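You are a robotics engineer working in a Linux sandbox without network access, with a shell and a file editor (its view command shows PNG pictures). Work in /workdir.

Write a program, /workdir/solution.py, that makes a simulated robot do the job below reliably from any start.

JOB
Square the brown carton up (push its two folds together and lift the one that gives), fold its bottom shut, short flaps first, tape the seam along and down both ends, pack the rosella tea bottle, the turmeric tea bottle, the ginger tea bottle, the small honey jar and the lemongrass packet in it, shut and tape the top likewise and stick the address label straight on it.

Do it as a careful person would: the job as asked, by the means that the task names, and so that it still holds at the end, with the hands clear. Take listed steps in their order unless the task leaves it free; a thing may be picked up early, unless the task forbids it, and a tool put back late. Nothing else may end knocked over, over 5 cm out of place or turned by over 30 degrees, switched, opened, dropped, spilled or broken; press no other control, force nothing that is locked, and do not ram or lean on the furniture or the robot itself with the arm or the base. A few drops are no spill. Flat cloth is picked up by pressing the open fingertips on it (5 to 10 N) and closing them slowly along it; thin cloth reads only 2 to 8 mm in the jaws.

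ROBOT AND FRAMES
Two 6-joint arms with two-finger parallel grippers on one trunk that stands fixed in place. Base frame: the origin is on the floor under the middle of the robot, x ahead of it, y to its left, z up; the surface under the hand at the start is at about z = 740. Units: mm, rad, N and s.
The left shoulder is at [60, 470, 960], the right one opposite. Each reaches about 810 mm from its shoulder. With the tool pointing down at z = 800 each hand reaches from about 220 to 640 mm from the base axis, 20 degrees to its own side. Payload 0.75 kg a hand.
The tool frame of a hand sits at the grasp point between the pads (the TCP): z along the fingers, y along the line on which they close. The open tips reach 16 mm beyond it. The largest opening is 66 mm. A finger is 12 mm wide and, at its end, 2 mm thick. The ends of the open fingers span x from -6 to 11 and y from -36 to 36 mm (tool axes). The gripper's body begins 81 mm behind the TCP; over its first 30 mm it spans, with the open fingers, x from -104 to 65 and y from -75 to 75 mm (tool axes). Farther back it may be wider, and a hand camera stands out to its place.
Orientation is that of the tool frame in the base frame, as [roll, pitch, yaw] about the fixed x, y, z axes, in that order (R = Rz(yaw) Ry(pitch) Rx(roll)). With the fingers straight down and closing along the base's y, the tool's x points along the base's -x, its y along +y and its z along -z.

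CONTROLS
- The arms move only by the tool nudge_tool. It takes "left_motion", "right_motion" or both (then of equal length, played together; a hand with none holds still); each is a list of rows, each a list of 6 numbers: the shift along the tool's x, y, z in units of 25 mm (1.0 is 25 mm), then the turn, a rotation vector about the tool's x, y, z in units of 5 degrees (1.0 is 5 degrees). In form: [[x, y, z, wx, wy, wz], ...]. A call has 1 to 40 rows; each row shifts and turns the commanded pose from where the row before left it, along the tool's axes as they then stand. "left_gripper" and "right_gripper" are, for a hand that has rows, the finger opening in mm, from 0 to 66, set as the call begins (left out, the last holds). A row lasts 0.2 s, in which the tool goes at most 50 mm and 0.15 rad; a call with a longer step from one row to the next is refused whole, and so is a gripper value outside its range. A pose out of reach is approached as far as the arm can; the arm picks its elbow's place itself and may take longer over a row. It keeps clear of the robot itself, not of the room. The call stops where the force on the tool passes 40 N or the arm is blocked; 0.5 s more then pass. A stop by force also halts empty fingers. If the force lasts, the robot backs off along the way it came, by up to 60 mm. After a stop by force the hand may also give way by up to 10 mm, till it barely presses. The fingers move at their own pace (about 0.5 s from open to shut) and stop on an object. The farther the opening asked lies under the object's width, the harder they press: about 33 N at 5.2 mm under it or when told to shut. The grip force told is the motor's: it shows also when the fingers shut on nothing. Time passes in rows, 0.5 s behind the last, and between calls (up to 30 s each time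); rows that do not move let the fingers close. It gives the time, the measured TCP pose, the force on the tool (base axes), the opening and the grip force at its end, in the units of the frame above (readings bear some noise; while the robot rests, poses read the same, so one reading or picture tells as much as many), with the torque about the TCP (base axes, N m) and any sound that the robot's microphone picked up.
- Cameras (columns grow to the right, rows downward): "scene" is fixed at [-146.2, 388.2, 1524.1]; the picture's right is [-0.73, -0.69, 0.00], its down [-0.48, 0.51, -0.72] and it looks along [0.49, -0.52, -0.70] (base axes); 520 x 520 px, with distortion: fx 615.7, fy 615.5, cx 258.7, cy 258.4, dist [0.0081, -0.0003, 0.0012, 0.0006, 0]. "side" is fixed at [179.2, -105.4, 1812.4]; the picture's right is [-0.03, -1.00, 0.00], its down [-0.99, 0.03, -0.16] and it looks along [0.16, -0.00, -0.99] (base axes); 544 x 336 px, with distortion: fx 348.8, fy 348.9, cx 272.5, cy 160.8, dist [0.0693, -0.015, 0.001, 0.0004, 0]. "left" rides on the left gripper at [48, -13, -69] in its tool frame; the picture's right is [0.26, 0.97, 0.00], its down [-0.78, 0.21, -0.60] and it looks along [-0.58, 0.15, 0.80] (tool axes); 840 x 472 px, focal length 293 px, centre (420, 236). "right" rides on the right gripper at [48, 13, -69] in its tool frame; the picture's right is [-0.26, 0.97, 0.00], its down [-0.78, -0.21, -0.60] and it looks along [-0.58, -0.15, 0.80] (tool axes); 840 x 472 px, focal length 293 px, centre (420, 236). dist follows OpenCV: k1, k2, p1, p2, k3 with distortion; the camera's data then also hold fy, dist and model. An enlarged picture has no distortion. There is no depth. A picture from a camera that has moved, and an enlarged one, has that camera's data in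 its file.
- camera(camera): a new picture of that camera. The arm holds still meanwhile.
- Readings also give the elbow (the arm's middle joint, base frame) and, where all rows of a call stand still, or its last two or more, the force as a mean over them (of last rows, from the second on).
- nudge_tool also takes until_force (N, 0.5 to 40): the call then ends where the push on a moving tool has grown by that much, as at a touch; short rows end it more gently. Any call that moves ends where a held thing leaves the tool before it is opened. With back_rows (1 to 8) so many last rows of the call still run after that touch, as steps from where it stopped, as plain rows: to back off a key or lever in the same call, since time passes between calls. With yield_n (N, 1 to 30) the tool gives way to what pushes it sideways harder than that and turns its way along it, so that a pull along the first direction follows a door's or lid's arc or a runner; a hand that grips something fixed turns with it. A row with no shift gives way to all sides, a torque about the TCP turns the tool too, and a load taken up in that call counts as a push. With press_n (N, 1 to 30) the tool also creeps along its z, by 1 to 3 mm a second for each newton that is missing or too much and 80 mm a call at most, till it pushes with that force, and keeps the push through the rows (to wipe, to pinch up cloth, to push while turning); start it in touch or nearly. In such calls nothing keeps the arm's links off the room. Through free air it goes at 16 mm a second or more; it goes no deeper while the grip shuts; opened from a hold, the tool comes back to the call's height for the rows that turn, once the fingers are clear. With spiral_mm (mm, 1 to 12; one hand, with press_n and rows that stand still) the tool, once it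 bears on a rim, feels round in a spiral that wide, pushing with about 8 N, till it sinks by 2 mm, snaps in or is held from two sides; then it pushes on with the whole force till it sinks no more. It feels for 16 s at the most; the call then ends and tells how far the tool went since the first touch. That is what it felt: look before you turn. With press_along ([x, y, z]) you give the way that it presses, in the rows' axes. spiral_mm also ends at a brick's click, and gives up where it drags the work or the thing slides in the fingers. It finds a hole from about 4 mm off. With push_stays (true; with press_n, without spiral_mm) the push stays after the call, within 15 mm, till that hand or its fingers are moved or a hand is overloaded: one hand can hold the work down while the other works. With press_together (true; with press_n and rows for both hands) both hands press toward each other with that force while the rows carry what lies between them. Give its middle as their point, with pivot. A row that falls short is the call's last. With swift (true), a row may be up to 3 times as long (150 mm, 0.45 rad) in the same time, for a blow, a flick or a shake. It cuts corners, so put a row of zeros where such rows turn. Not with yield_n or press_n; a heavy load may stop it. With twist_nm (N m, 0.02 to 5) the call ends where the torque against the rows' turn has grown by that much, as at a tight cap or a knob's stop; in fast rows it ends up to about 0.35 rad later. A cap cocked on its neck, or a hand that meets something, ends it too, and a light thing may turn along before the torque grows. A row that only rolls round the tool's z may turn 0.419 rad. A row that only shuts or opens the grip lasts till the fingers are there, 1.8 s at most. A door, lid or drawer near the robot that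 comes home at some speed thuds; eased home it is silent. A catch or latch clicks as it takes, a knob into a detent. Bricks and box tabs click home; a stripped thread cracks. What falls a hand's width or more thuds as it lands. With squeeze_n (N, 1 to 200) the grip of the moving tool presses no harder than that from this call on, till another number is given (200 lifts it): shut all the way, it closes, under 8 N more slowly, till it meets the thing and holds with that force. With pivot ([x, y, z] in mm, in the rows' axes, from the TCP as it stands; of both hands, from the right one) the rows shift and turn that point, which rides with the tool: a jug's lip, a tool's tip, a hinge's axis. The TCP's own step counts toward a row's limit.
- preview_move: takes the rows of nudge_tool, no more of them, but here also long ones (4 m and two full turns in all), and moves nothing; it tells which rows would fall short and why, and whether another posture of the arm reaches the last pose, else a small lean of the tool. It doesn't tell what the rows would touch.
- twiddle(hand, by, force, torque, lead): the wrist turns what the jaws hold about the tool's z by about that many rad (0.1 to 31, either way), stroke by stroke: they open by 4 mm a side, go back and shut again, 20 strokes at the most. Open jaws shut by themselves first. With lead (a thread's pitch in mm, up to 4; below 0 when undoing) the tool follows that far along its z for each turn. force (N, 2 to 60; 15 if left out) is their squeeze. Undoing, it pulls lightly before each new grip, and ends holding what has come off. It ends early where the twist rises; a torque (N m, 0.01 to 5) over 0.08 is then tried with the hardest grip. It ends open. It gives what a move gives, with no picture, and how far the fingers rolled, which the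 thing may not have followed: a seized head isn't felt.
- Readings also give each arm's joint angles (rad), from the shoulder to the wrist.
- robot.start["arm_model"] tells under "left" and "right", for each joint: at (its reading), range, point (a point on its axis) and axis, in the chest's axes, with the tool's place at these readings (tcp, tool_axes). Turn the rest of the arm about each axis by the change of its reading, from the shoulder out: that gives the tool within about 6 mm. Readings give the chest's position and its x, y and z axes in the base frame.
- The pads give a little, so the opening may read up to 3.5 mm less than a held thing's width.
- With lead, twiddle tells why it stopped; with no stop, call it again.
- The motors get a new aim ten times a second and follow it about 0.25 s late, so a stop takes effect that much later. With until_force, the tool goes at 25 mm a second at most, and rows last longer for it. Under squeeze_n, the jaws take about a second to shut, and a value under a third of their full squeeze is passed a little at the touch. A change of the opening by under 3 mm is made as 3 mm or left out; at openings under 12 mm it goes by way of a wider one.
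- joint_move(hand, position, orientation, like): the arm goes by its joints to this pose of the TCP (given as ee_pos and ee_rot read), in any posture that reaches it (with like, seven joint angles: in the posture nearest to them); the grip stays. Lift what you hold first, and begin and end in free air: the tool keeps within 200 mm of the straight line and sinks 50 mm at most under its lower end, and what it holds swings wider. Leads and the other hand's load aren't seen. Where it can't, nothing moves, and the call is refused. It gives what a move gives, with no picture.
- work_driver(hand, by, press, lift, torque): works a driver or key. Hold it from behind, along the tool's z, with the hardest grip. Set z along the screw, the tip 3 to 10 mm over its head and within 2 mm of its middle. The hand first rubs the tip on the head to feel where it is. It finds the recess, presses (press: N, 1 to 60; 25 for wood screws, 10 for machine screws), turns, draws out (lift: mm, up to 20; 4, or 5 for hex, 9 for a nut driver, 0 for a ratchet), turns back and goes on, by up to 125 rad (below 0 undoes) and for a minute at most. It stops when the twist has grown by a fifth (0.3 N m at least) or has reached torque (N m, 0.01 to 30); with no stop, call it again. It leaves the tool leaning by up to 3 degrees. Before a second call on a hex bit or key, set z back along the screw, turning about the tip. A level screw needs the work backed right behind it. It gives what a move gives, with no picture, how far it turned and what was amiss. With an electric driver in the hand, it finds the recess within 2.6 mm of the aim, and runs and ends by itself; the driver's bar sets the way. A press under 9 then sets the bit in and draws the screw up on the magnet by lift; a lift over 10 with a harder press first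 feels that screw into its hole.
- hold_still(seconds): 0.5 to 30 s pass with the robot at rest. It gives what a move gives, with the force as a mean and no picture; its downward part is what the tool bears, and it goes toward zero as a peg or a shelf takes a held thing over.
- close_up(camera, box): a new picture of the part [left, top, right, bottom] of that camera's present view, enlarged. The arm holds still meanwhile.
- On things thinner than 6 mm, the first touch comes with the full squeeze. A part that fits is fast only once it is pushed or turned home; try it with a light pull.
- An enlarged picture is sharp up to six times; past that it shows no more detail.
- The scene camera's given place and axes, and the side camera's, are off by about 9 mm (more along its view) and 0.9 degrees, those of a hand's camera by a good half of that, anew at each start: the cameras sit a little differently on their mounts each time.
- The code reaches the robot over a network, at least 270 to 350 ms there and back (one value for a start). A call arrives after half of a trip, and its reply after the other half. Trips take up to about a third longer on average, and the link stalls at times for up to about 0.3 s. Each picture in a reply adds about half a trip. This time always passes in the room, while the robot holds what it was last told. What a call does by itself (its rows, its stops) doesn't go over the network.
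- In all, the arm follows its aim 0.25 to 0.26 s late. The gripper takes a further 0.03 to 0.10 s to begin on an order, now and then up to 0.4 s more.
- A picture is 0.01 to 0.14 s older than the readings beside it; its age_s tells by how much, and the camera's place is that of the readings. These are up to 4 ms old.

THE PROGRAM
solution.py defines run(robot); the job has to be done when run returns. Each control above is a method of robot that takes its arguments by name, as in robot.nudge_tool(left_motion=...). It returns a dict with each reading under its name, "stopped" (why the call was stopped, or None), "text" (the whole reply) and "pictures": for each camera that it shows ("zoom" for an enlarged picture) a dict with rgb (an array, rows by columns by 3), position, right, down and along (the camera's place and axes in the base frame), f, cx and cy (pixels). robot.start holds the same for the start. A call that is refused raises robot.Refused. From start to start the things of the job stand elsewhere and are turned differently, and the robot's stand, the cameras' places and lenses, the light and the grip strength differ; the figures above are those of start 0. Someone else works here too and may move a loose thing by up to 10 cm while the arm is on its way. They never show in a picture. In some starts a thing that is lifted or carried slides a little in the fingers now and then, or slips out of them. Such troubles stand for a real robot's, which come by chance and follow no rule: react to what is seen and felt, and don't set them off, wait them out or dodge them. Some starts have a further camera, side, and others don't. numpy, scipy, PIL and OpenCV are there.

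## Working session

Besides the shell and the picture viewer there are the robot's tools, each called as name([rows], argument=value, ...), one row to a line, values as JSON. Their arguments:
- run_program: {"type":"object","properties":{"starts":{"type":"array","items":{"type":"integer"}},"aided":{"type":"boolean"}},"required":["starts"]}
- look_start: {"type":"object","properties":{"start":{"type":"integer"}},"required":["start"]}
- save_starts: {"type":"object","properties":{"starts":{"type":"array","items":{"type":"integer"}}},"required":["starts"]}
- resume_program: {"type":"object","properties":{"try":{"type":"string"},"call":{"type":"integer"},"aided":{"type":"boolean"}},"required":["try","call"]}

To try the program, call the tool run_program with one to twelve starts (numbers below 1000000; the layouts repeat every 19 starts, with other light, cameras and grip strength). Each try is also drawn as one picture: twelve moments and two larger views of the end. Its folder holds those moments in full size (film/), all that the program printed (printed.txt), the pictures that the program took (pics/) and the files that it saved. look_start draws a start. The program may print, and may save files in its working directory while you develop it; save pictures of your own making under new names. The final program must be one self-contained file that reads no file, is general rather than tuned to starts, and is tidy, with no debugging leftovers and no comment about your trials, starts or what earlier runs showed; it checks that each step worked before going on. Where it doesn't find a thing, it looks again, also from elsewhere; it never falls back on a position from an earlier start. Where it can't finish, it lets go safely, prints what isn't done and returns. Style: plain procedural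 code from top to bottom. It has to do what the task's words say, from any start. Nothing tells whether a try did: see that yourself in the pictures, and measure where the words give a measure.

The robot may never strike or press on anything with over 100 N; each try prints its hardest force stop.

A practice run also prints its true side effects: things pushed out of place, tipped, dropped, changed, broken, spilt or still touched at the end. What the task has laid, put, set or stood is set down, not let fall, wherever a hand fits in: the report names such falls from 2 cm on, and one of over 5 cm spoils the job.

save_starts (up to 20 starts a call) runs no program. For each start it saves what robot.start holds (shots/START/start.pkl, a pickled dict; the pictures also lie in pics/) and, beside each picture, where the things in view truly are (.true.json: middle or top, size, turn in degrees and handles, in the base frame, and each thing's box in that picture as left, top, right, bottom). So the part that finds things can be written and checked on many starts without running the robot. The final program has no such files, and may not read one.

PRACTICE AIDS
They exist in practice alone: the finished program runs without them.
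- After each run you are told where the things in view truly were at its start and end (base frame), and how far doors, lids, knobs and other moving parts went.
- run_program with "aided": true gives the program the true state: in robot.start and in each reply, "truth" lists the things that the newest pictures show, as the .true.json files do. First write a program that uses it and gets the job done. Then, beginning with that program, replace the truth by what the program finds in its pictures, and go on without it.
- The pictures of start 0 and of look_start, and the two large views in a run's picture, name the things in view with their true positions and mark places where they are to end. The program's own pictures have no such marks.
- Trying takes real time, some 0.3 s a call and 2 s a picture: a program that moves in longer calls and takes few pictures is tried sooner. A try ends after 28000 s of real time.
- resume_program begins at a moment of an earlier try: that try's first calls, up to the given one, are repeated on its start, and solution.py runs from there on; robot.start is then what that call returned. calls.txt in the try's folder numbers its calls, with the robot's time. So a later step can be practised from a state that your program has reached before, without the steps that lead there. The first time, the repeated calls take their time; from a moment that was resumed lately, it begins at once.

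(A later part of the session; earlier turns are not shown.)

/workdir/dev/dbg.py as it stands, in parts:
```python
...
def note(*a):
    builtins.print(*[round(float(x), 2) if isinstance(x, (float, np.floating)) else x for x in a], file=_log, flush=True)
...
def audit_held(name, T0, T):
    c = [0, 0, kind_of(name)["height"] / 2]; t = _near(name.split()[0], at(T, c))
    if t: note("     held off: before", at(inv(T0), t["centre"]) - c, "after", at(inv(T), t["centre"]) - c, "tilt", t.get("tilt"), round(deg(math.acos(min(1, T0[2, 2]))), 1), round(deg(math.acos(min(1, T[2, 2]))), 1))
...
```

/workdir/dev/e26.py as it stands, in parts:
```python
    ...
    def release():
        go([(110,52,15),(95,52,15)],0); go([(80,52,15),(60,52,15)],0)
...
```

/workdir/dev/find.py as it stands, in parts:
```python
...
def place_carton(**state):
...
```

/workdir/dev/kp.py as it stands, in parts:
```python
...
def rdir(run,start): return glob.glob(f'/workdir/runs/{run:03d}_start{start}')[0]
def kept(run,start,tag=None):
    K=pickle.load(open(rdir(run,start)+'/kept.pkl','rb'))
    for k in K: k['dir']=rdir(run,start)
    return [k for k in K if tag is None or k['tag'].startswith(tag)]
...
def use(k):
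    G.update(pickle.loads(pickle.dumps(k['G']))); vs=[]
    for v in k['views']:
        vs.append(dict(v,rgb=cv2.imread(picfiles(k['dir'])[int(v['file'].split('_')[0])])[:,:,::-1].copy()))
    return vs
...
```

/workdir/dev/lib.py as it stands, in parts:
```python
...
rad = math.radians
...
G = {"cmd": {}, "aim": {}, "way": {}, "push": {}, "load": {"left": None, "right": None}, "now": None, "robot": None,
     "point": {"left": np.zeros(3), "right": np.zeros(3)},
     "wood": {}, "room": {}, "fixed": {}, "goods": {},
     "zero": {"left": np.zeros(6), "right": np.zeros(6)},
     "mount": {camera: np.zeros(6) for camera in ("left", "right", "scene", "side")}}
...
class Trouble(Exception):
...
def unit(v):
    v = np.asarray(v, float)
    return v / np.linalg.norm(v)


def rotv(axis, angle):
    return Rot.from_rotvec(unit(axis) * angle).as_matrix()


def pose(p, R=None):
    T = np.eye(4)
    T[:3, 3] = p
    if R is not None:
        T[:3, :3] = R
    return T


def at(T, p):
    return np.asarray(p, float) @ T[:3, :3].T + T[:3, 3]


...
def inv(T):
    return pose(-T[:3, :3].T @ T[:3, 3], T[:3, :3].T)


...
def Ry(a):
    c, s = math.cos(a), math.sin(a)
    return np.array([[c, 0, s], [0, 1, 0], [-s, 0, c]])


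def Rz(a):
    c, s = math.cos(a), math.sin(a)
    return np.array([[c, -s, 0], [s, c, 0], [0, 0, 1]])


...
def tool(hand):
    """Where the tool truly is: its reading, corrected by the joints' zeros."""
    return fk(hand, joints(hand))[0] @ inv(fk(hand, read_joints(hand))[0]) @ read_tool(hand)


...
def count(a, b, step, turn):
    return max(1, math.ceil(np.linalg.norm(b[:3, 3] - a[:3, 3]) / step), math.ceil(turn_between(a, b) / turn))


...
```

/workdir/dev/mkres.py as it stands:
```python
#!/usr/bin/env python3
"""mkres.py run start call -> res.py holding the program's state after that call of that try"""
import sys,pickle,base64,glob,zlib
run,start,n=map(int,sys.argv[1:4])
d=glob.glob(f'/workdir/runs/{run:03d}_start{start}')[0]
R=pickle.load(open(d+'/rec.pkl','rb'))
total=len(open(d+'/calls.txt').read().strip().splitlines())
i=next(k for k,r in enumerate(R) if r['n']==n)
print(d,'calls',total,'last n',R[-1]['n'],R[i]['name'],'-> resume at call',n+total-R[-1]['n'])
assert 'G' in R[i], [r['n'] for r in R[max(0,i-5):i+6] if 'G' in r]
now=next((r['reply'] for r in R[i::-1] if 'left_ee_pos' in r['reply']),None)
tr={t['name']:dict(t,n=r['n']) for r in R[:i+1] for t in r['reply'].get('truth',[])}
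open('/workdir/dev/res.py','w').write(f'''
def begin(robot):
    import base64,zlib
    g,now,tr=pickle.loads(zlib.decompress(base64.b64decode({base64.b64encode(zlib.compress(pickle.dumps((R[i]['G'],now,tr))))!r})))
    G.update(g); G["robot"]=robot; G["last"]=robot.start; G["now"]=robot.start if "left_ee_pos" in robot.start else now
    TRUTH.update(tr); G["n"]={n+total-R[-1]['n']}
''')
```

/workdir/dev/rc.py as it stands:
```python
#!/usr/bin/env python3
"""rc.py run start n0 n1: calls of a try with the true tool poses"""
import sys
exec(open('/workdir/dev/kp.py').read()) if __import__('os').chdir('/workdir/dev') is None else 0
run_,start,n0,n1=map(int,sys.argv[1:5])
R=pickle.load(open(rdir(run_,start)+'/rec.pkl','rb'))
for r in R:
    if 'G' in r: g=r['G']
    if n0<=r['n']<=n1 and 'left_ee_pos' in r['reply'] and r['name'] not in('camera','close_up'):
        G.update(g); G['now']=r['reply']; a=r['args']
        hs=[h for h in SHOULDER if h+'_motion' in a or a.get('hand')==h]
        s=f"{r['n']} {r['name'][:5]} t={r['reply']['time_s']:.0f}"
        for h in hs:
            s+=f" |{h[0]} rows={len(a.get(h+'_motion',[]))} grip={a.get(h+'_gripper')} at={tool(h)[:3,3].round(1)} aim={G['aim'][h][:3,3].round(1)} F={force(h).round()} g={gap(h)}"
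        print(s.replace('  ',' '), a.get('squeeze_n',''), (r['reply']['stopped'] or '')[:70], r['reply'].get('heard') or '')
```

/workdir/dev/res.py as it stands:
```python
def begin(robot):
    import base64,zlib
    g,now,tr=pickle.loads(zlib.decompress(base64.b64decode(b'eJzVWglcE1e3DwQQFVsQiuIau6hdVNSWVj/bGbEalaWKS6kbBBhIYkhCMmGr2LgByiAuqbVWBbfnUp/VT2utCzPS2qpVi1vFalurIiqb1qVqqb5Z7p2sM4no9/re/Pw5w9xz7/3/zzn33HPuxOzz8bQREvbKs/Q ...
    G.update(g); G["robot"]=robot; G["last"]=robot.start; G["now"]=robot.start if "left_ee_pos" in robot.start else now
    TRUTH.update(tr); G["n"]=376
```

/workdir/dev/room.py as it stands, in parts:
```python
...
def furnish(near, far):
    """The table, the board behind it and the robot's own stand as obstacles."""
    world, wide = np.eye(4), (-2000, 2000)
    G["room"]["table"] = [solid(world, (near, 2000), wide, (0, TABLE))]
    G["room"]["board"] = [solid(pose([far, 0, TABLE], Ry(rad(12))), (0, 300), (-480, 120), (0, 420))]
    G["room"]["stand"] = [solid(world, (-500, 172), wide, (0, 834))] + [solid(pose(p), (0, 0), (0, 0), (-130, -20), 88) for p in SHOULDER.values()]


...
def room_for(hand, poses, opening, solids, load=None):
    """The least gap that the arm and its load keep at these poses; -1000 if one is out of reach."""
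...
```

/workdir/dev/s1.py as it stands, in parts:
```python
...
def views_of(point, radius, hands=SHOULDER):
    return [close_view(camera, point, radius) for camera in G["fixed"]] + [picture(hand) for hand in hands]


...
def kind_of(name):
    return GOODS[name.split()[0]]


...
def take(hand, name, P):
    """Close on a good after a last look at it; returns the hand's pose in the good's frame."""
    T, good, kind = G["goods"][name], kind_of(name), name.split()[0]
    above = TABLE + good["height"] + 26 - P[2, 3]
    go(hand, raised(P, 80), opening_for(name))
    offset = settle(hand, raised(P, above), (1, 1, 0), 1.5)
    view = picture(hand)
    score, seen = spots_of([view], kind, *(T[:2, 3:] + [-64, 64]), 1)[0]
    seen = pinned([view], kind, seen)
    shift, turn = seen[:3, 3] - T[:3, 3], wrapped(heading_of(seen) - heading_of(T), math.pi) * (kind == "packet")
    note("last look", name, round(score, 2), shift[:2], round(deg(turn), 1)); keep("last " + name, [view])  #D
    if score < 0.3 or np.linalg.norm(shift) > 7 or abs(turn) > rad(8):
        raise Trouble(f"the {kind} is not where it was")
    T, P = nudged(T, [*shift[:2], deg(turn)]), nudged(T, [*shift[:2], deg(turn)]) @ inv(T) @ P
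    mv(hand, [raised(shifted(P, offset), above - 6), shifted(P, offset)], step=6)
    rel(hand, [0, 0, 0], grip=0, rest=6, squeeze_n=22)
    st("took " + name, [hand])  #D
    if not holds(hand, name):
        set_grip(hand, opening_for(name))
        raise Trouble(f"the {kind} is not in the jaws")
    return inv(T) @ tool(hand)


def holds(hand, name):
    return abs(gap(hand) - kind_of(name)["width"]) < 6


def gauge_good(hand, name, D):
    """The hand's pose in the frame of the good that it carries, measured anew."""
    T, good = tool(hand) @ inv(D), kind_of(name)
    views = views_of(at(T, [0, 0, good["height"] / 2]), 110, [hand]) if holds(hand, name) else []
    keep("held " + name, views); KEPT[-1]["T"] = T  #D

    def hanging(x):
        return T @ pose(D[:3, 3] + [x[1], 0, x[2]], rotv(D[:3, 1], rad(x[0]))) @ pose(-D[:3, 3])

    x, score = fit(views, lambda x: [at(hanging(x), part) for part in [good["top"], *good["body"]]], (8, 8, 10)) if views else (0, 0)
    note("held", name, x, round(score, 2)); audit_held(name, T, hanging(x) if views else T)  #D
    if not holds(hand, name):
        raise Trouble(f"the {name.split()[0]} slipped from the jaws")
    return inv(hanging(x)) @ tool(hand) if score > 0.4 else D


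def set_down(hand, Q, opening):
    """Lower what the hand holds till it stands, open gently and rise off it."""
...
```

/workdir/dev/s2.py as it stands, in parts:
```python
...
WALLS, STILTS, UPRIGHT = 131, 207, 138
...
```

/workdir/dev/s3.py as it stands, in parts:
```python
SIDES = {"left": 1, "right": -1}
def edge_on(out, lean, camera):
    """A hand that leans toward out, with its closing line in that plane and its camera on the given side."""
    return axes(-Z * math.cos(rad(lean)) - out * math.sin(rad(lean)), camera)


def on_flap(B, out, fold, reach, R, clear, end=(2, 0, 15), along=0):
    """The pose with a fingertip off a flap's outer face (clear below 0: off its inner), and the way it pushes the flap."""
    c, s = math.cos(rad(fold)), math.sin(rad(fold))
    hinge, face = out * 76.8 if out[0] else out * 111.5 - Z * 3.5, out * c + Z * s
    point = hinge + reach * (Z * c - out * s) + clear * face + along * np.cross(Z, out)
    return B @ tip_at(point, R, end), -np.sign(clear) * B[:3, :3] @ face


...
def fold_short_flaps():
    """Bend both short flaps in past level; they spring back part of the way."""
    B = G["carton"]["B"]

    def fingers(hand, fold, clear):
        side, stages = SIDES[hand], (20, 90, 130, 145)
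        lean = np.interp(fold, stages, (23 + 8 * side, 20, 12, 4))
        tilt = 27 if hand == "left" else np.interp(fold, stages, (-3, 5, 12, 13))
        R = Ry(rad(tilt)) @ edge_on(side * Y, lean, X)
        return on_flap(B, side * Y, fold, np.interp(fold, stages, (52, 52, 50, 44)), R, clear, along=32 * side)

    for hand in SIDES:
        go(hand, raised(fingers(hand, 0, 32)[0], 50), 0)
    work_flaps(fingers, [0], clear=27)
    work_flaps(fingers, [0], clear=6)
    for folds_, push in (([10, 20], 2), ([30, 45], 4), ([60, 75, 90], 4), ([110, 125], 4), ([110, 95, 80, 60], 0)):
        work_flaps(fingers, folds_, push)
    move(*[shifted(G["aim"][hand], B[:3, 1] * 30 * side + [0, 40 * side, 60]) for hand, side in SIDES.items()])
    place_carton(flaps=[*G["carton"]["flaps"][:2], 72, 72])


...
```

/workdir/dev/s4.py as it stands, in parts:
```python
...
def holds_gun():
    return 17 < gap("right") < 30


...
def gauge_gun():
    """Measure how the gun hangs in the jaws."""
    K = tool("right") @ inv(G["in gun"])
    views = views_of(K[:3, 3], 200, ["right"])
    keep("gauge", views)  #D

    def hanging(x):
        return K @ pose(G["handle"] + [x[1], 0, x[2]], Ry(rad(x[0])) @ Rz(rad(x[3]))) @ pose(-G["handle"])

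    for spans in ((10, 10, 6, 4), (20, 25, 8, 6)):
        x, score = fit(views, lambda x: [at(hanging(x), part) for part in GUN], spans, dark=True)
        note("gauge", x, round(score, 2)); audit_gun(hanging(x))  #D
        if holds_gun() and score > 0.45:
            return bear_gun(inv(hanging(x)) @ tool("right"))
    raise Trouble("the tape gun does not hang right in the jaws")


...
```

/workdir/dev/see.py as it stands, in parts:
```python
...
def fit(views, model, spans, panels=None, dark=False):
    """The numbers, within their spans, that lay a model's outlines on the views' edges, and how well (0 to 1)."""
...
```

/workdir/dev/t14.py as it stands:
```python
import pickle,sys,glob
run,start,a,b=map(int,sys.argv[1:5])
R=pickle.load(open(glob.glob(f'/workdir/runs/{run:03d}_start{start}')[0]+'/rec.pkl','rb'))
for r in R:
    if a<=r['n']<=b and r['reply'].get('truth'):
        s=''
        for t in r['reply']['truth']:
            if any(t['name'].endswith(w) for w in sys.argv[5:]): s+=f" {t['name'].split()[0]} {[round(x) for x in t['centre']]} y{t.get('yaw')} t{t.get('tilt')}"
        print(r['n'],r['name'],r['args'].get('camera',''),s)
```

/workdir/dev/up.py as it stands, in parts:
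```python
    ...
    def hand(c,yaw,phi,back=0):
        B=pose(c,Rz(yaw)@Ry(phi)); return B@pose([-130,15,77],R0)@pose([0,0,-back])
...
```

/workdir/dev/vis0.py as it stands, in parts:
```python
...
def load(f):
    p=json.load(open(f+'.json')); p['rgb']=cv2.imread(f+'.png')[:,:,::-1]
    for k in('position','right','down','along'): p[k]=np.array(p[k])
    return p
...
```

View /tmp/a.png

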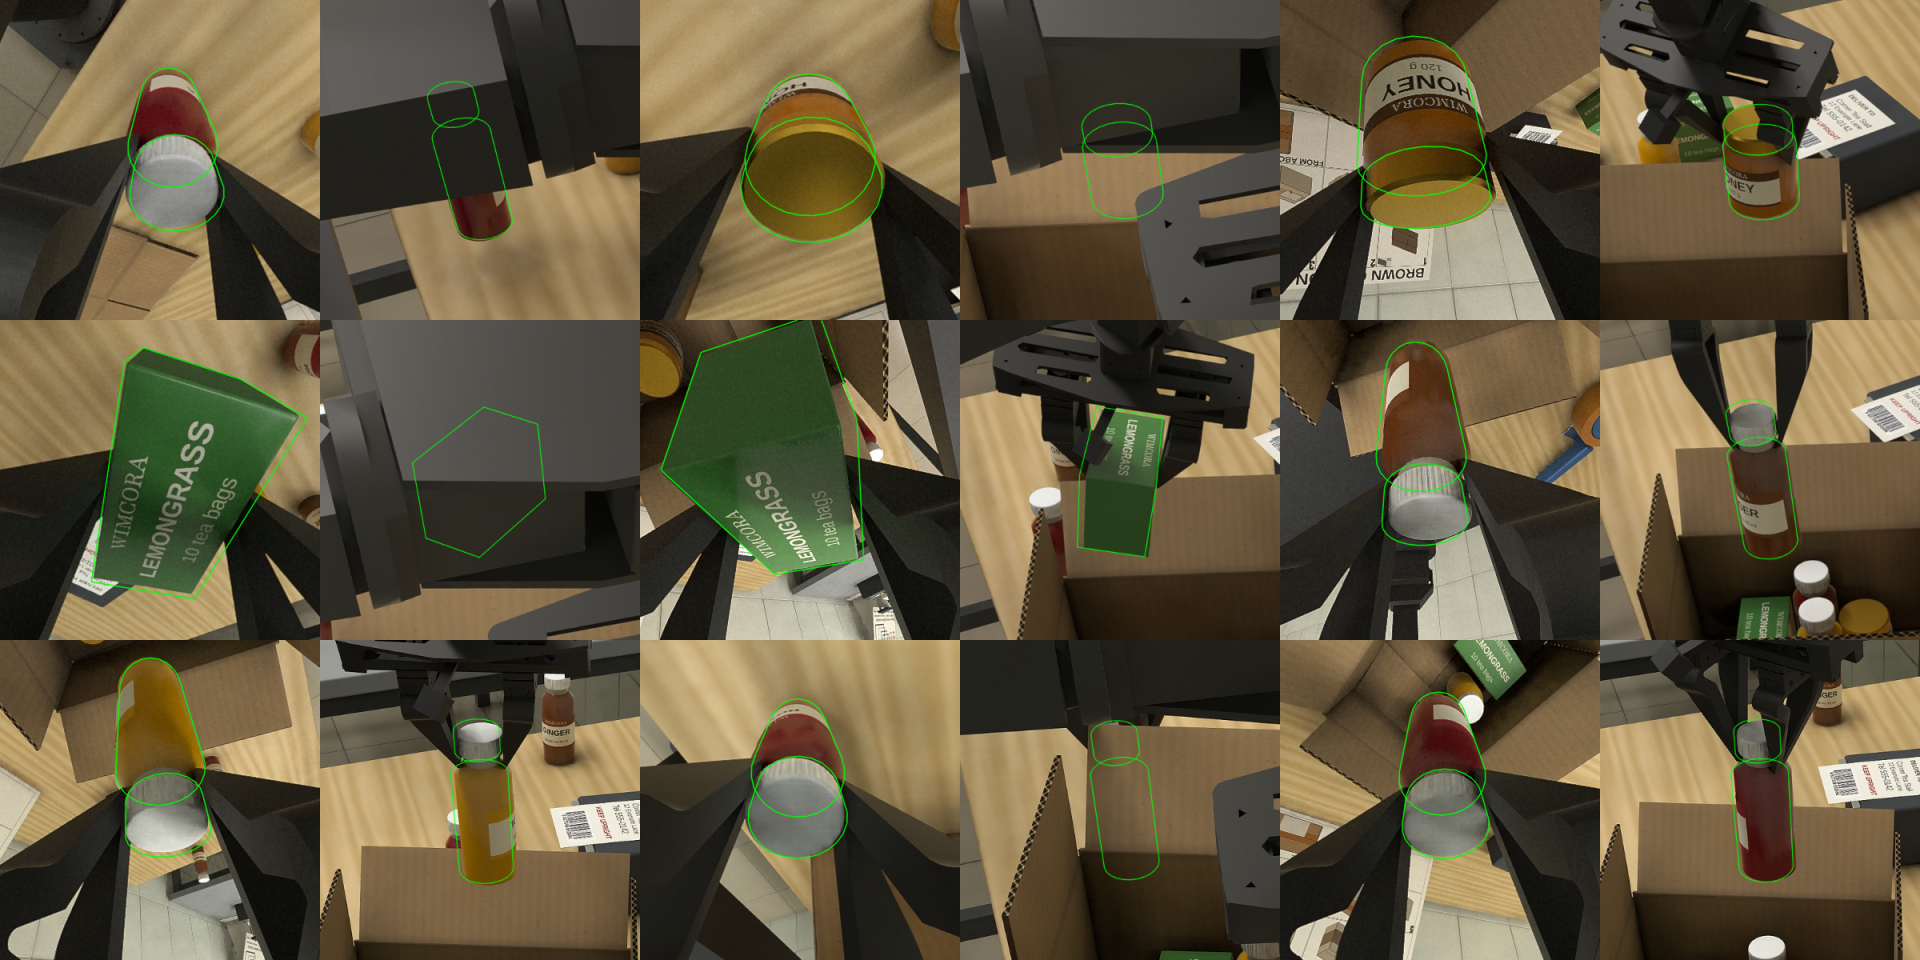

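```bash
cd /workdir/dev; cat > slides.py <<'E'
#!/usr/bin/env python3
"""slides.py run start...: how carried things move in the hand"""
exec(open('/workdir/dev/kp.py').read())
run=int(sys.argv[1])
for start in map(int,sys.argv[2:]):
    R=pickle.load(open(rdir(run,start)+'/rec.pkl','rb')); g=R[-1]['G']; G['zero']=g['zero']; F=g.get('frame',np.eye(4))
    last={}; carries=0
    for r in R:
        q=r['reply']
        if 'left_ee_pos' not in q: continue
        G['now']=q
        for t in q.get('truth',[]):
            n=t['name']
            if not n.endswith(('bottle','jar','packet','gun','label')): continue
            c=at(F,t['centre'])
            for h in SIDES:
                p=at(inv(tool(h)),c); key=(n,h)
                if np.linalg.norm(p)<(110 if n.endswith('gun') else 62) and q[h+'_grasp_force']>8:
                    if key in last:
                        d=p-last[key][0]
                        if np.linalg.norm(d)>(3.2 if not n.endswith('gun') else 99): print(start,r['n'],n,h,'moved',d.round(1),'tilt',last[key][1],t.get('tilt'),'gap',q[h+'_finger_gap'],q.get('stopped'),q.get('heard'))
                    else: carries+=1
                    last[key]=(p,t.get('tilt'))
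                else: last.pop(key,None)
    print(start,'carries',carries)
E
chmod +x slides.py; ./slides.py 71 3 12; sed -n 1,121p s6.py
```

```text
3 616 rosella tea bottle right moved [0.1 0.9 3.7] tilt 0 1 gap 29.2 None None
3 777 ginger tea bottle right moved [-9.1  1.2  1.9] tilt 0 14 gap 28.9 None None
3 carries 12
12 635 lemongrass packet right moved [ 2.7 -1.2  4.6] tilt 0 12 gap 43.2 None None
12 693 turmeric tea bottle left moved [1.5 0.1 3.2] tilt 1 0 gap 28.1 None None
12 carries 18


def on_label(L, x, z, slope, askew, side):
    """The left hand, its jaws one over the other, with the fingertips at a point of a label's frame."""
    return L @ tip_at([x, 0, z], Ry(rad(slope)) @ Rz(rad(askew)) @ axes(X, side * Y), (2, 0, 15))


def label_place():
    """The frame of the label as it is to lie: along the seam, in the middle of a long flap."""
    return G["carton"]["B"] @ pose([-35, 0, 2.5], Rz(-math.pi / 2))


def peel_path(L, *hold):
    return [on_label(L, x - 43, z, *hold) for x, z in ((-30, 80), (-30, 0), (0, 0), (-5, 8), (-15, 25), (-35, 55), (-60, 90), (-60, 190))]


def laying_path(L, *hold):
    """The held end swings down about the free end, which sticks first; then the fingers slip off it."""
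    arc = [(57 - math.sqrt(99.5 ** 2 - min(z, 62) ** 2), z) for z in (125, 78, 60, 45, 30, 18, 10)]
    return [on_label(L, x, z, 22, *hold) for x, z in arc + [(-41.8 - back, 12) for back in (10, 20, 35, 60)]]


def label_plan():
    """The slope, the angle askew and the camera's side with which the left hand has the most room for the label."""
    solids, best = obstacles("table", "label"), (-2000, None)
    for askew in (0, -15, 15, -30, 30):
        for side in (1, -1):
            room = room_for("left", laying_path(label_place(), askew, side), 0, solids) + 12
            for slope in (20, 30, 40):
                free = min(12, room, room_for("left", peel_path(G["label"], slope, askew, side), 24, solids) + 8)
                best = max(best, (free - abs(askew) / 15 - slope / 10, (slope, askew, side)), key=lambda b: b[0])
    note("label plan", round(best[0], 1), best[1])  #D
    return best[1]


def take_label(*hold):
    """Pinch the label's free end and peel it off its feeder."""
    path = peel_path(G["label"], *hold)
    go("left", path[0], 24)
    mv("left", raised(path[1], 10), step=15)
    offset = settle("left", path[1])
    mv("left", shifted(path[2], offset), step=4)
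    rel("left", [0, 0, 0], grip=0, rest=5, squeeze_n=200)
    st("label gripped", ["left"]); keep("label gripped", [picture("left")])  #D
    mv("left", [shifted(T, offset) for T in path[3:-1]], step=4)
    mv("left", path[-1], step=12)


def press_label(L, x):
    """Press the label down across its width with the right hand's open fingertips."""
    R = down(math.pi, rad(25))
    mv("right", [L @ tip_at([at(inv(L), G["aim"]["right"][:3, 3])[0], 0, 14], R), L @ tip_at([x, 0, 14], R)], step=8)
    mv("right", L @ tip_at([x, 0, 1], R), step=4)
    mv("right", L @ tip_at([x, 0, 0], R), push=[0, 0, -8], rest=3)
    st(f"press {x}"); spy(); audit_label(L)  #D


def lay_label(*hold):
    L = label_place()
    path = laying_path(L, *hold)
    mv("left", between("left", G["aim"]["left"], path[0], 20), step=15)
    offset = settle("left", path[1])
    keep("hanging label", views_of(L[:3, 3], 150, ["left"])); audit_label(L)  #D
    path = [shifted(T, offset) for T in path]
    mv("left", path[2:7], step=4)
    go("right", L @ tip_at([45, 0, 50], down(math.pi, rad(25))), 44)
    press_label(L, 38)
    press_label(L, 0)
    set_grip("left", 12)
    mv("left", path[7:], step=3)
    rel("left", [-20, 60, 70])
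    press_label(L, -38)
    rel("right", [0, 0, 0], rest=2)
    rel("right", [0, 0, 60], step=10)


def stick_label():
    rest()
    G["label"] = sought(find_label, "label", views_of(G["label"][:3, 3], 200))
    hold = label_plan()
    take_label(*hold)
    keep("label taken", views_of(tool("left")[:3, 3], 200, ["left"]))  #D
    lay_label(*hold[1:])
    rest("left")
    views = look_at_carton(10)
    keep("labelled", views); audit_label(label_place())  #D
    rest()


def let_go():
    """Lower whatever a hand still holds till it rests on something, open and draw back."""
    for hand in SHOULDER:
        try:
            forget()
            while 1 < gap(hand) < 55 and G["now"][hand + "_grasp_force"] > 3 and (tool(hand) - G["aim"][hand])[2, 3] < 5:
                rel(hand, [0, 0, -8], step=4)
            G["load"][hand] = None
            set_grip(hand, 66, squeeze_n=200)
            withdraw(hand)
            rest(hand)
        except Trouble as why:
            print(f"The {hand} hand stays where it is: {why}.")


STEPS = [("finding the things", survey), ("squaring the carton up", square_up), ("standing it up", stand_up),
         ("folding the bottom", fold_flaps), ("taping the bottom", tape_seam), ("turning it over", turn_over), ("packing", pack),
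         ("folding the top", fold_flaps), ("taping the top", tape_seam), ("sticking the label on", stick_label)]


def run(robot):
    begin(robot)
    for i, (name, step) in enumerate(STEPS):
        if i < G.get("step", 0) or i > G.get("until", 99): continue  #D
        G["step"] = i; note("==", i, name, G["n"], round(G["now"]["time_s"]))  #D
        try:
            step()
        except Trouble as why:
            note("FAILED", why, G.get("why")); raise  #D
            print(f"Stopped because {why}. Not done: {', '.join(name for name, _ in STEPS[i:])}.")
            return let_go()
    print("The carton is packed, taped and labelled.")
```

```bash
cd /workdir/dev; cat > t13.py <<'E'
exec(open('kp.py').read())
for s in (3,12):
  for k in kept(71,s,'held'):
    vs=use(k); name=k['tag'][5:]; g=kind_of(name); T0=k['T']; hand=vs[-1]['camera']
    R=pickle.load(open(rdir(71,s)+'/rec.pkl','rb')); G['now']=[r for r in R if r['n']<=k['n'] and 'left_ee_pos' in r['reply']][-1]['reply']
    D=inv(T0)@tool(hand); out=f"{s} {name[:3]} {hand[0]}"
    side=unit(np.cross(D[:3,1],Z))
    for off in ([0,0,0],[0,0,7],[0,7,0],[8,0,0]):
        def hang(T,x): return T @ pose(D[:3,3]+side*x[1]+Z*x[2], rotv(D[:3,1],rad(x[0]))) @ pose(-D[:3,3])
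        T=hang(T0,off)
        m=lambda x:[at(hang(T,x),p) for p in [g['top'],*g['body']]]
        x0,s0=fit(vs,m,(1,1.5,1.5)); x1,s1=fit(vs,m,(9,8,9))
        out+=f" | {s0:.2f} {s1-s0:+.2f} {np.round(x1+off).astype(int)}"
    print(out)
E
python3 t13.py
```

```text
3 bot l | 0.69 +0.02 [ 0  1 -1] | 0.53 +0.17 [ 0  1 -1] | 0.52 +0.19 [ 1  1 -1] | 0.47 +0.23 [ 0  1 -1]
3 jar l | 0.52 +0.02 [-3 -1 -2] | 0.49 +0.09 [ 0 -1 15] | 0.42 +0.14 [-3 -1 -2] | 0.46 +0.08 [-3 -1 -2]
3 jar r | 0.68 +0.03 [-4  1  0] | 0.61 +0.10 [-3  0  0] | 0.56 +0.15 [-4  1  0] | 0.61 +0.10 [-3  1 -1]
3 pac l | 0.62 +0.01 [ 1  1 -3] | 0.47 +0.16 [ 0  0 -3] | 0.49 +0.14 [ 1  1 -3] | 0.49 +0.14 [ 0  1 -3]
3 pac r | 0.67 +0.01 [ 0 -1  1] | 0.59 +0.08 [-1 -1  1] | 0.43 +0.24 [-1 -1  1] | 0.58 +0.09 [ 0 -1  1]
3 bot r | 0.74 +0.03 [ 2  3 -4] | 0.63 +0.13 [ 1  2 -4] | 0.61 +0.16 [ 1  3 -4] | 0.55 +0.22 [-1  0 -4]
3 bot l | 0.56 +0.00 [ 1  2 -3] | 0.49 +0.07 [ 1  3 -4] | 0.38 +0.19 [ 1  3 -4] | 0.42 +0.14 [ 1  3 -4]
3 bot r | 0.71 +0.02 [-2  0 -5] | 0.57 +0.16 [-2  0 -5] | 0.55 +0.17 [-2  0 -5] | 0.44 +0.28 [-2  1 -5]
3 bot l | 0.50 +0.01 [ 0  2 -4] | 0.44 +0.08 [ 0  2 -4] | 0.41 +0.11 [ 0  1 -4] | 0.33 +0.19 [ 0  2 -4]
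3 bot l | 0.39 +0.07 [0 2 9] | 0.45 -0.00 [ 0  2 12] | 0.38 +0.08 [0 2 9] | 0.41 +0.01 [9 0 2]
3 bot r | 0.47 +0.07 [  1 -11 -12] | 0.37 +0.16 [ 7  1 -4] | 0.47 +0.05 [ 3 -1 -4] | 0.52 +0.01 [  1  -6 -10]
12 jar l | 0.45 +0.02 [0 0 1] | 0.42 +0.03 [ 0 -1  2] | 0.32 +0.15 [1 0 1] | 0.38 +0.09 [1 0 1]
12 jar l | 0.65 +0.05 [-2  0  9] | 0.69 +0.00 [-2  0  8] | 0.47 +0.23 [-2  0  8] | 0.58 +0.11 [-1 -1  8]
12 jar l | 0.43 +0.01 [-1  0  1] | 0.38 +0.06 [-1  0  1] | 0.29 +0.14 [-2 -1  3] | 0.36 +0.07 [-1 -1  1]
12 jar l | 0.64 +0.02 [-2  2  9] | 0.65 +0.02 [1 2 9] | 0.50 +0.16 [-1  2 10] | 0.59 +0.06 [2 3 4]
12 jar r | 0.73 +0.01 [-2  1 -1] | 0.57 +0.16 [-3  0 -1] | 0.60 +0.14 [-3  0 -1] | 0.53 +0.21 [-2  0  0]
12 bot l | 0.68 +0.00 [-1  0  0] | 0.59 +0.09 [-1  0  0] | 0.43 +0.25 [-1  0  0] | 0.36 +0.32 [-1  0  0]
12 pac l | 0.52 -0.01 [ 0  0 -1] | 0.37 +0.14 [-1  0  0] | 0.44 +0.08 [0 0 0] | 0.40 +0.11 [0 1 0]
12 pac r | 0.59 +0.10 [ 1  0 -7] | 0.50 +0.19 [ 1  0 -7] | 0.39 +0.30 [ 1  0 -7] | 0.58 +0.11 [ 2  2 -7]
12 bot l | 0.60 +0.01 [-1 -2 -3] | 0.51 +0.10 [-1 -2 -3] | 0.46 +0.16 [-1 -2 -3] | 0.47 +0.15 [-1 -2 -3]
12 bot l | 0.49 +0.02 [ 0  0 -1] | 0.42 +0.08 [ 0  0 -1] | 0.39 +0.11 [ 0 -1  0] | 0.42 +0.08 [ 0  0 -1]
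12 bot l | 0.52 +0.01 [0 1 0] | 0.51 +0.02 [-1 -1  1] | 0.46 +0.07 [-1 -1  1] | 0.37 +0.15 [0 1 0]
12 bot l | 0.54 +0.01 [-2 -1  2] | 0.49 +0.06 [-2 -1  1] | 0.45 +0.09 [-2 -1  0] | 0.37 +0.18 [-1 -1  1]
12 bot l | 0.49 +0.01 [-1 -1  1] | 0.45 +0.05 [-1  0  0] | 0.43 +0.06 [-1 -1  0] | 0.37 +0.13 [-1 -1 -1]
12 bot l | 0.54 +0.00 [-1 -1  1] | 0.49 +0.05 [-1 -1  1] | 0.44 +0.11 [-1 -1  1] | 0.39 +0.14 [-1 -1  1]
12 bot l | 0.48 +0.00 [-1  1 -1] | 0.45 +0.04 [-1  1 -1] | 0.42 +0.04 [-7 -1 -1] | 0.38 +0.10 [-1  1 -1]
12 bot r | 0.65 +0.08 [-3  6 -7] | 0.52 +0.19 [-6  2 -5] | 0.59 +0.13 [-3  6 -7] | 0.51 +0.22 [-3  7 -6]
12 bot l | 0.44 +0.00 [-1  0  1] | 0.41 +0.03 [ 0  0 -1] | 0.37 +0.04 [3 7 5] | 0.30 +0.14 [0 0 0]
12 bot r | 0.70 -0.00 [-2  1 -2] | 0.55 +0.14 [-2  1 -2] | 0.62 +0.08 [-1  2 -2] | 0.39 +0.31 [-2  1 -2]
```

```bash
cd /workdir/dev; ./rc.py 71 3 654 661 | cut -c1-150; python3 t14.py 71 3 654 662 "turmeric tea bottle"; ./rc.py 71 3 717 724 | cut -c1-150; python3 t14.py 71 3 717 725 "ginger tea bottle"
```

```text
654 nudge t=1263 |l rows=2 grip=None at=[318.4 65.7 866.4] aim=[319.6 65.2 868. ] F=[-0. 1. 2.] g=28.1   
655 nudge t=1265 |l rows=2 grip=None at=[319.1 65.1 853.5] aim=[319.6 65.2 854. ] F=[ 0. -1. 2.] g=28.1   
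656 nudge t=1266 |l rows=5 grip=None at=[319.7 64. 842.8] aim=[319.6 65.2 840.5] F=[-1. -0. 7.] g=28.1   
657 nudge t=1268 |l rows=5 grip=0.0 at=[320.2 63.7 842.7] aim=[319.6 65.2 840.5] F=[-2. 3. 9.] g=28.5 3  
658 nudge t=1271 |l rows=4 grip=33.1 at=[320.4 64. 842.7] aim=[319.6 65.2 840.5] F=[ 0. -0. -1.] g=33.7   
659 nudge t=1273 |l rows=4 grip=49.0 at=[320.6 64.1 842.7] aim=[319.6 65.2 840.5] F=[-1. 3. -1.] g=48.5   
660 nudge t=1275 |l rows=6 grip=None at=[319.3 64.4 883.4] aim=[319.6 65.2 882. ] F=[-0. -1. -6.] g=48.5   
661 nudge t=1276 |l rows=4 grip=None at=[318.7 65.7 922.6] aim=[319.6 65.2 922. ] F=[ 0. 0. -5.] g=48.5   
654 nudge_tool   turmeric [318, 66, 819] y-41.0 t1
655 nudge_tool   turmeric [319, 65, 807] y-41.0 t1
656 nudge_tool   turmeric [320, 64, 796] y-41.0 t1
657 nudge_tool   turmeric [320, 63, 796] y-42.0 t1
658 nudge_tool   turmeric [322, 62, 796] y-42.0 t1
659 nudge_tool   turmeric [328, 57, 796] y-42.0 t1
660 nudge_tool   turmeric [330, 57, 795] y-42.0 t0
661 nudge_tool   turmeric [330, 57, 795] y-42.0 t0
662 nudge_tool   turmeric [330, 57, 795] y-42.0 t0
717 nudge t=1369 |l rows=1 grip=None at=[334.9 67.2 866.1] aim=[335.1 64.7 868. ] F=[-6. 8. -2.] g=28.5   
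718 nudge t=1370 |l rows=2 grip=None at=[334.8 66.2 855.8] aim=[335.1 64.7 857.5] F=[ 1. -1. 3.] g=28.5   
719 nudge t=1372 |l rows=5 grip=None at=[335.1 64.9 845.8] aim=[335.1 64.7 844. ] F=[1. 1. 7.] g=28.5   
720 nudge t=1374 |l rows=5 grip=0.0 at=[335.2 63.6 845.6] aim=[335.1 64.7 844. ] F=[ 0. -1. 5.] g=29.2 3  
721 nudge t=1376 |l rows=4 grip=33.5 at=[335.2 63.6 845.6] aim=[335.1 64.7 844. ] F=[-3. 3. 0.] g=33.7   
722 nudge t=1379 |l rows=4 grip=49.0 at=[335.2 63.6 845.6] aim=[335.1 64.7 844. ] F=[-3. 5. -1.] g=48.5   
723 nudge t=1381 |l rows=6 grip=None at=[335.1 65.3 886.2] aim=[335.1 64.7 885.5] F=[-0. -0. -5.] g=48.5   
724 nudge t=1382 |l rows=4 grip=None at=[335.1 65. 925.6] aim=[335.1 64.7 925.5] F=[-1. -1. -5.] g=48.5   
717 nudge_tool   ginger [331, 61, 817] y69.0 t9
718 nudge_tool   ginger [331, 60, 807] y69.0 t9
719 nudge_tool   ginger [331, 58, 797] y69.0 t9
720 nudge_tool   ginger [332, 58, 797] y69.0 t8
721 nudge_tool   ginger [327, 51, 795] y69.0 t0
722 nudge_tool   ginger [327, 51, 795] y69.0 t0
723 nudge_tool   ginger [327, 51, 795] y69.0 t0
724 nudge_tool   ginger [327, 51, 795] y69.0 t0
725 nudge_tool   ginger [327, 51, 795] y69.0 t0
```

```bash
cd /workdir/dev; ./lg 71 14 2 3 | cut -c1-190 | sed -n 1,44p; for s in 7 3 12; do echo == $s; ./lg 71 $s 3 3 | cut -c1-190 | grep -A1 '^fold' | head -14 | grep -v '^--' | sed 's/|l.*//' | paste - - | cut -c1-150; done
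```

```text
## 071_start14
== 2 standing it up 272 508
standing room 25
pinch #280 t=536 |l [202 -182 897] e=[0 -2 1] F=[-1 7 5] g=12.2
 C=[335 -218 742] -89.6/0 lw=82 rw=82
tipped #282 t=542 |l [294 -180 994] e=[0 0 -2] F=[0 -1 -7] g=2.4
 C=[350 -214 800] -89.6/25 lw=81 rw=81
carried #283 t=551 |l [341 -73 1029] e=[-1 -1 -1] F=[-3 12 -4] g=2.4
 C=[318 -223 890] -22.6/87 bb=-2 lw=81 rw=81
carton 0.52 #289 (355,-158,67) shear -7 flaps [0 0 0 0] | off [0.2 1.7 0.5] yaw -1.4 th 80 [-0.0, 0.3, 0.0, 0.0]
carton 0.49 #303 (355,-158,67) shear -7 flaps [2 0 2 1] | off [0.6 1.3 0.5] yaw -1.3 th 80 [-0.0, 0.3, 0.0, 0.0]
== 3 folding the bottom 303 579
fold 0 behind [0. 1.] #311 t=599 |l [209 -127 1008] e=[0 0 0] F=[0 -1 2] g=0.0 |r [473 -246 1012] e=[0 -1 3] F=[12 5 3] g=0.0
 C=[316 -226 881] -21.6/90 lw=80 rw=80
fold 0 behind [0. 0.] #312 t=600 |l [229 -134 1006] e=[0 1 -2] F=[-2 13 -3] g=0.0 |r [453 -238 1011] e=[0 -1 1] F=[11 6 2] g=0.0
 C=[316 -227 881] -21.6/90 lw=80 rw=80
fold 20 behind [7. 6.] #313 t=602 |l [239 -146 1003] e=[-10 -2 -2] F=[-5 13 0] g=0.0 |r [437 -233 1010] e=[4 -4 3] F=[13 3 4] g=0.0
 C=[317 -231 881] -20.6/89 lb=13 lw=80 rb=12 rw=80
fold 45 behind [10. 5.] #314 t=604 |l [250 -157 994] e=[-18 -5 0] F=[-8 15 3] g=0.0 |r [420 -225 999] e=[4 -4 3] F=[3 -2 9] g=0.0
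 C=[315 -235 881] -20.6/90 bb=-7 fb=-4 lb=31 lw=78 rb=39 rw=78
fold 90 behind [23. 19.] #315 t=607 |l [262 -167 982] e=[-23 -9 23] F=[-10 22 17] g=0.0 |r [408 -221 979] e=[6 -7 19] F=[-6 -8 27] g=0.0
 C=[314 -239 881] -20.6/90 bb=-23 fb=-15 lb=57 lw=78 rb=66 rw=78
TROUBLE a move was stopped (stopped in row 4 (right hand): the force on the tool passed its limit at 46 N)
carton 0.51 #333 (343,-168,71) shear -9 flaps [-13 0 31 38] | off [-1.6 -2.1 0.5] yaw 0.5 th 81 [-11.7, -3.0, 29.7, 37.8]
fold 0 behind [1. 0.] #341 t=658 |l [195 -147 1007] e=[-1 0 -1] F=[0 -2 4] g=0.0 |r [467 -248 1011] e=[0 -1 1] F=[13 5 2] g=0.0
 C=[309 -234 881] -19.6/90 bb=-12 fb=-3 lb=30 lw=81 rb=38 rw=81
fold 0 behind [-0. 1.] #342 t=660 |l [216 -154 1007] e=[0 0 -1] F=[-2 14 -3] g=0.0 |r [447 -243 1012] e=[0 -2 2] F=[11 5 3] g=0.0
 C=[309 -234 881] -19.6/90 bb=-12 fb=-3 lb=30 lw=81 rb=38 rw=81
fold 20 behind [-6. -4.] #343 t=661 |l [244 -159 1003] e=[7 2 -2] F=[-2 15 -2] g=0.0 |r [423 -230 1007] e=[-3 4 0] F=[10 5 1] g=0.0
 C=[311 -235 881] -19.6/90 bb=-12 fb=-3 lb=30 lw=81 rb=38 rw=81
fold 45 behind [-3. -4.] #344 t=663 |l [259 -166 994] e=[4 1 -1] F=[-5 15 2] g=0.0 |r [404 -225 995] e=[-5 2 -1] F=[2 0 4] g=0.0
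 C=[317 -239 881] -18.6/90 bb=-12 fb=-6 lb=46 lw=81 rb=52 rw=81
fold 90 behind [22. 15.] #345 t=666 |l [268 -176 981] e=[-5 -3 22] F=[-8 22 15] g=0.0 |r [396 -226 975] e=[3 -5 15] F=[-9 -10 25] g=0.0
 C=[315 -244 881] -18.6/90 bb=-26 fb=-14 lb=65 lw=81 rb=74 rw=81
TROUBLE a move was stopped (stopped in row 4 (right hand): the force on the tool passed its limit at 48 N)
carton 0.54 #364 (346,-169,71) shear -9 flaps [-11 -2 35 47] | off [-1.4 3.2 0.5] yaw -0.4 th 82 [-11.8, -3.5, 35.0, 42.3]
fold 0 behind [2. -0.] #372 t=718 |l [197 -147 1008] e=[-2 1 0] F=[0 -1 3] g=0.0 |r [469 -249 1011] e=[0 -1 1] F=[13 6 2] g=0.0
 C=[311 -240 881] -18.6/90 bb=-12 fb=-4 lb=35 lw=82 rb=42 rw=82
fold 0 behind [0. -0.] #373 t=719 |l [218 -153 1006] e=[0 1 -1] F=[-2 14 -3] g=0.0 |r [449 -242 1010] e=[0 0 0] F=[11 4 2] g=0.0
 C=[311 -240 881] -18.6/90 bb=-12 fb=-4 lb=35 lw=82 rb=42 rw=82
fold 20 behind [-7. -4.] #374 t=721 |l [248 -158 1003] e=[9 4 -2] F=[-2 14 -4] g=0.0 |r [425 -232 1008] e=[-3 3 0] F=[9 5 2] g=0.0
 C=[311 -240 881] -18.6/90 bb=-12 fb=-4 lb=35 lw=82 rb=42 rw=82
fold 45 behind [-4. -4.] #375 t=723 |l [263 -166 992] e=[4 2 -2] F=[-6 17 1] g=0.0 |r [407 -224 996] e=[-4 4 0] F=[1 0 3] g=0.0
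 C=[314 -243 881] -18.6/90 bb=-12 fb=-6 lb=50 lw=82 rb=49 rw=82
== 7
fold 0 behind [-0. -0.] #234 t=500 	 C=[338 -226 881] -21.9/90 lw=81 rw=81
fold 0 behind [2. 2.] #235 t=502 	 C=[341 -229 881] -20.9/90 lw=81 rw=81
fold 20 behind [9. 8.] #236 t=504 	 C=[343 -234 881] -19.9/89 lb=12 lw=81 rb=13 rw=81
fold 45 behind [11. 6.] #237 t=506 	 C=[341 -239 881] -19.9/90 bb=-5 fb=-3 lb=34 lw=81 rb=40 rw=81
fold 90 behind [23. 20.] #238 t=508 	 C=[340 -244 881] -19.9/90 bb=-16 fb=-12 lb=61 lw=81 rb=66 rw=81
fold 125 behind [-3. -4.] #239 t=510 	 C=[352 -239 881] -19.9/90 bb=-4 lb=137 lw=88 rb=128 rw=88
fold 60 behind [1. -0.] #240 t=514 	 C=[352 -236 881] -19.9/90 bb=-4 lb=73 lw=87 rb=67 rw=87
== 3
fold 0 behind [2. -0.] #226 t=467 	 C=[316 -226 881] -22.8/90 lw=82 rw=82
fold 0 behind [1. 0.] #227 t=469 	 C=[316 -226 881] -22.8/90 lw=82 rw=82
fold 20 behind [9. 6.] #228 t=471 	 C=[316 -230 881] -21.8/89 lb=14 lw=81 rb=13 rw=81
fold 45 behind [8. 2.] #229 t=473 	 C=[315 -232 881] -21.8/90 bb=-5 fb=-4 lb=38 lw=81 rb=42 rw=81
fold 90 behind [-5. -3.] #230 t=476 	 C=[324 -234 881] -22.8/90 lb=101 lw=88 rb=94 rw=88
fold 125 behind [-5. -4.] #231 t=478 	 C=[325 -233 881] -22.8/90 lb=136 lw=88 rb=128 rw=88
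fold 60 behind [1. 1.] #232 t=481 	 C=[325 -231 881] -22.8/90 lb=71 lw=87 rb=66 rw=87
== 12
fold 0 behind [1. 0.] #210 t=454 	 C=[315 -227 881] -21.9/90 lw=81 rw=81
fold 0 behind [2. 1.] #211 t=456 	 C=[317 -229 881] -20.9/90 lw=81 rw=81
fold 20 behind [8. 6.] #212 t=458 	 C=[319 -233 881] -20.9/89 lb=13 lw=81 rb=12 rw=81
fold 45 behind [11. 4.] #213 t=460 	 C=[317 -237 881] -19.9/90 bb=-5 fb=-4 lb=35 lw=80 rb=40 rw=80
fold 90 behind [-4. -1.] #214 t=462 	 C=[328 -239 881] -20.9/90 lb=103 lw=88 rb=94 rw=88
fold 125 behind [-3. -2.] #215 t=465 	 C=[329 -238 881] -20.9/90 lb=137 lw=88 rb=129 rw=88
fold 60 behind [0. 1.] #216 t=468 	 C=[329 -236 881] -20.9/90 lb=73 lw=87 rb=67 rw=87
```

```bash
cd /workdir/dev; cat > t13.py <<'E'
exec(open('kp.py').read())
furnish(185,600)
for depth,zz in ((STILTS,207),(UPRIGHT,138)):
 for wx in (355,395):
  B=pose([wx,-160,740+zz],Rz(rad(68))); place_carton(B=B,shear=0,flaps=[0,0,0,0],depth=depth)
  sol=[G['room']['carton'][i] for i in (0,1,4,5)]+G['room']['board']+G['room']['stand']
  for hand in SIDES:
    side=SIDES[hand]; out=[]
    for x in ((-60,-52,-44,-32) if hand=='left' else (-32,0,16,32,44)):
      best=[]
      for fold in (20,60,90,125):
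        stages=(20,90,130,145); lean=np.interp(fold,stages,(23+8*side,20,12,4)); b=(-999,0)
        for tilt in range(-30,46,3):
            R=Ry(rad(tilt))@edge_on(side*Y,lean,X)
            T=on_flap(B,side*Y,fold,np.interp(fold,stages,(52,52,50,44)),R,2,along=-x*side)[0]
            b=max(b,(min(15,round(room_for(hand,[T],0,sol))),-abs(tilt),tilt))
        best.append((b[0],b[-1]))
      out.append(f"x={x}: {best}")
    print(zz,wx,hand,*out,sep='\n   ')
 break
E
python3 t13.py
```

```text
207
   355
   left
   x=-60: [(10, 39), (10, 36), (10, 36), (10, 33)]
   x=-52: [(15, 21), (15, 27), (15, 30), (15, 30)]
   x=-44: [(15, 18), (15, 24), (15, 27), (15, 27)]
   x=-32: [(15, 12), (15, 21), (10, 24), (8, 24)]
207
   355
   right
   x=-32: [(15, 0), (15, 0), (15, 6), (14, 18)]
   x=0: [(15, 0), (15, 0), (15, -3), (0, 6)]
   x=16: [(15, 0), (15, 0), (7, -6), (-7, 0)]
   x=32: [(15, 0), (15, 0), (0, -9), (-9, 6)]
   x=44: [(15, 0), (15, -9), (-1, 3), (-8, 0)]
207
   395
   left
   x=-60: [(10, 39), (10, 36), (10, 36), (9, 36)]
   x=-52: [(15, 21), (15, 30), (15, 33), (3, 36)]
   x=-44: [(15, 21), (15, 30), (14, 33), (5, 33)]
   x=-32: [(15, 15), (14, 24), (5, 30), (1, 30)]
207
   395
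   right
   x=-32: [(15, 0), (15, 0), (15, 6), (14, 18)]
   x=0: [(15, 0), (15, 0), (15, -3), (0, 6)]
   x=16: [(15, -3), (15, 0), (7, -6), (-7, 0)]
   x=32: [(15, -6), (15, 0), (0, -9), (-9, 6)]
   x=44: [(15, -9), (15, -9), (-2, 0), (-8, 0)]
```

```bash
cd /workdir/dev
python3 - <<'E'
import re
def sub(f,a,b,n=1):
    s=open(f).read(); assert s.count(a)>=1,(f,a); open(f,'w').write(s.replace(a,b,n))
sub('s3.py','''        tilt = 27 if hand == "left" else np.interp(fold, stages, (-3, 5, 12, 13))
        R = Ry(rad(tilt)) @ edge_on(side * Y, lean, X)
        return on_flap(B, side * Y, fold, np.interp(fold, stages, (52, 52, 50, 44)), R, clear, along=32 * side)
''','''        tilt = np.interp(fold, stages, (27, 33, 35, 35) if hand == "left" else (-3, -6, 12, 13))
        along = 50 if hand == "left" else np.interp(fold, (80, 118), (26, -28))
        R = Ry(rad(tilt)) @ edge_on(side * Y, lean, X)
        return on_flap(B, side * Y, fold, np.interp(fold, stages, (52, 52, 50, 44)), R, clear, along=along)
''')
sub('s3.py','''([30, 45], 4), ([60, 75, 90], 4), ([110, 125], 4), ([110, 95, 80, 60], 0)):''','''([30, 45], 4), ([60], 4), ([75], 4), ([90], 4), ([110, 125], 4), ([110, 95, 80, 60], 0)):''')
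sub('s4.py','''        if holds_gun() and score > 0.45:
            return bear_gun''','''        if holds_gun() and score > 0.37:
            return bear_gun''')
sub('s1.py','''    def hanging(x):
        return T @ pose(D[:3, 3] + [x[1], 0, x[2]], rotv(D[:3, 1], rad(x[0]))) @ pose(-D[:3, 3])

    x, score = fit(views, lambda x: [at(hanging(x), part) for part in [good["top"], *good["body"]]], (8, 8, 10)) if views else (0, 0)
    note("held", name, x, round(score, 2)); audit_held(name, T, hanging(x) if views else T)  #D
    if not holds(hand, name):
        raise Trouble(f"the {name.split()[0]} slipped from the jaws")
    return inv(hanging(x)) @ tool(hand) if score > 0.4 else D
''','''    def hanging(x):
        return T @ pose(D[:3, 3] + unit(np.cross(D[:3, 1], Z)) * x[1] + Z * x[2], rotv(D[:3, 1], rad(x[0]))) @ pose(-D[:3, 3])

    def outline(x):
        return [at(hanging(x), part) for part in [good["top"], *good["body"]]]

    x, score = fit(views, outline, (9, 8, 9))
    slid = score > fit(views, outline, (1, 1.5, 1.5))[1] + 0.115
    note("held", name, x, round(score, 2), "SLID" * slid); audit_held(name, T, hanging(x * slid))  #D
    return inv(hanging(x)) @ tool(hand) if slid else D
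''')
sub('s1.py','''    T, good = tool(hand) @ inv(D), kind_of(name)
    views = views_of(at(T, [0, 0, good["height"] / 2]), 110, [hand]) if holds(hand, name) else []
''','''    if not holds(hand, name):
        raise Trouble(f"the {name.split()[0]} slipped from the jaws")
    T, good = tool(hand) @ inv(D), kind_of(name)
    views = views_of(at(T, [0, 0, good["height"] / 2]), 110, [hand])
''')
sub('s1.py','''"""The hand's pose in the frame of the good that it carries, measured anew."""''','''"""The hand's pose in the frame of the good that it carries: D, unless the good is clearly seen to have slid."""''')
E
./mkres.py 71 14 303; cat > e39.py <<'E'
def run(robot):
    begin(robot); fold_short_flaps()
E
./build.sh res.py e39.py && echo ok
```

```text
/workdir/runs/071_start14 calls 426 last n 426 close_up -> resume at call 303
ok
```

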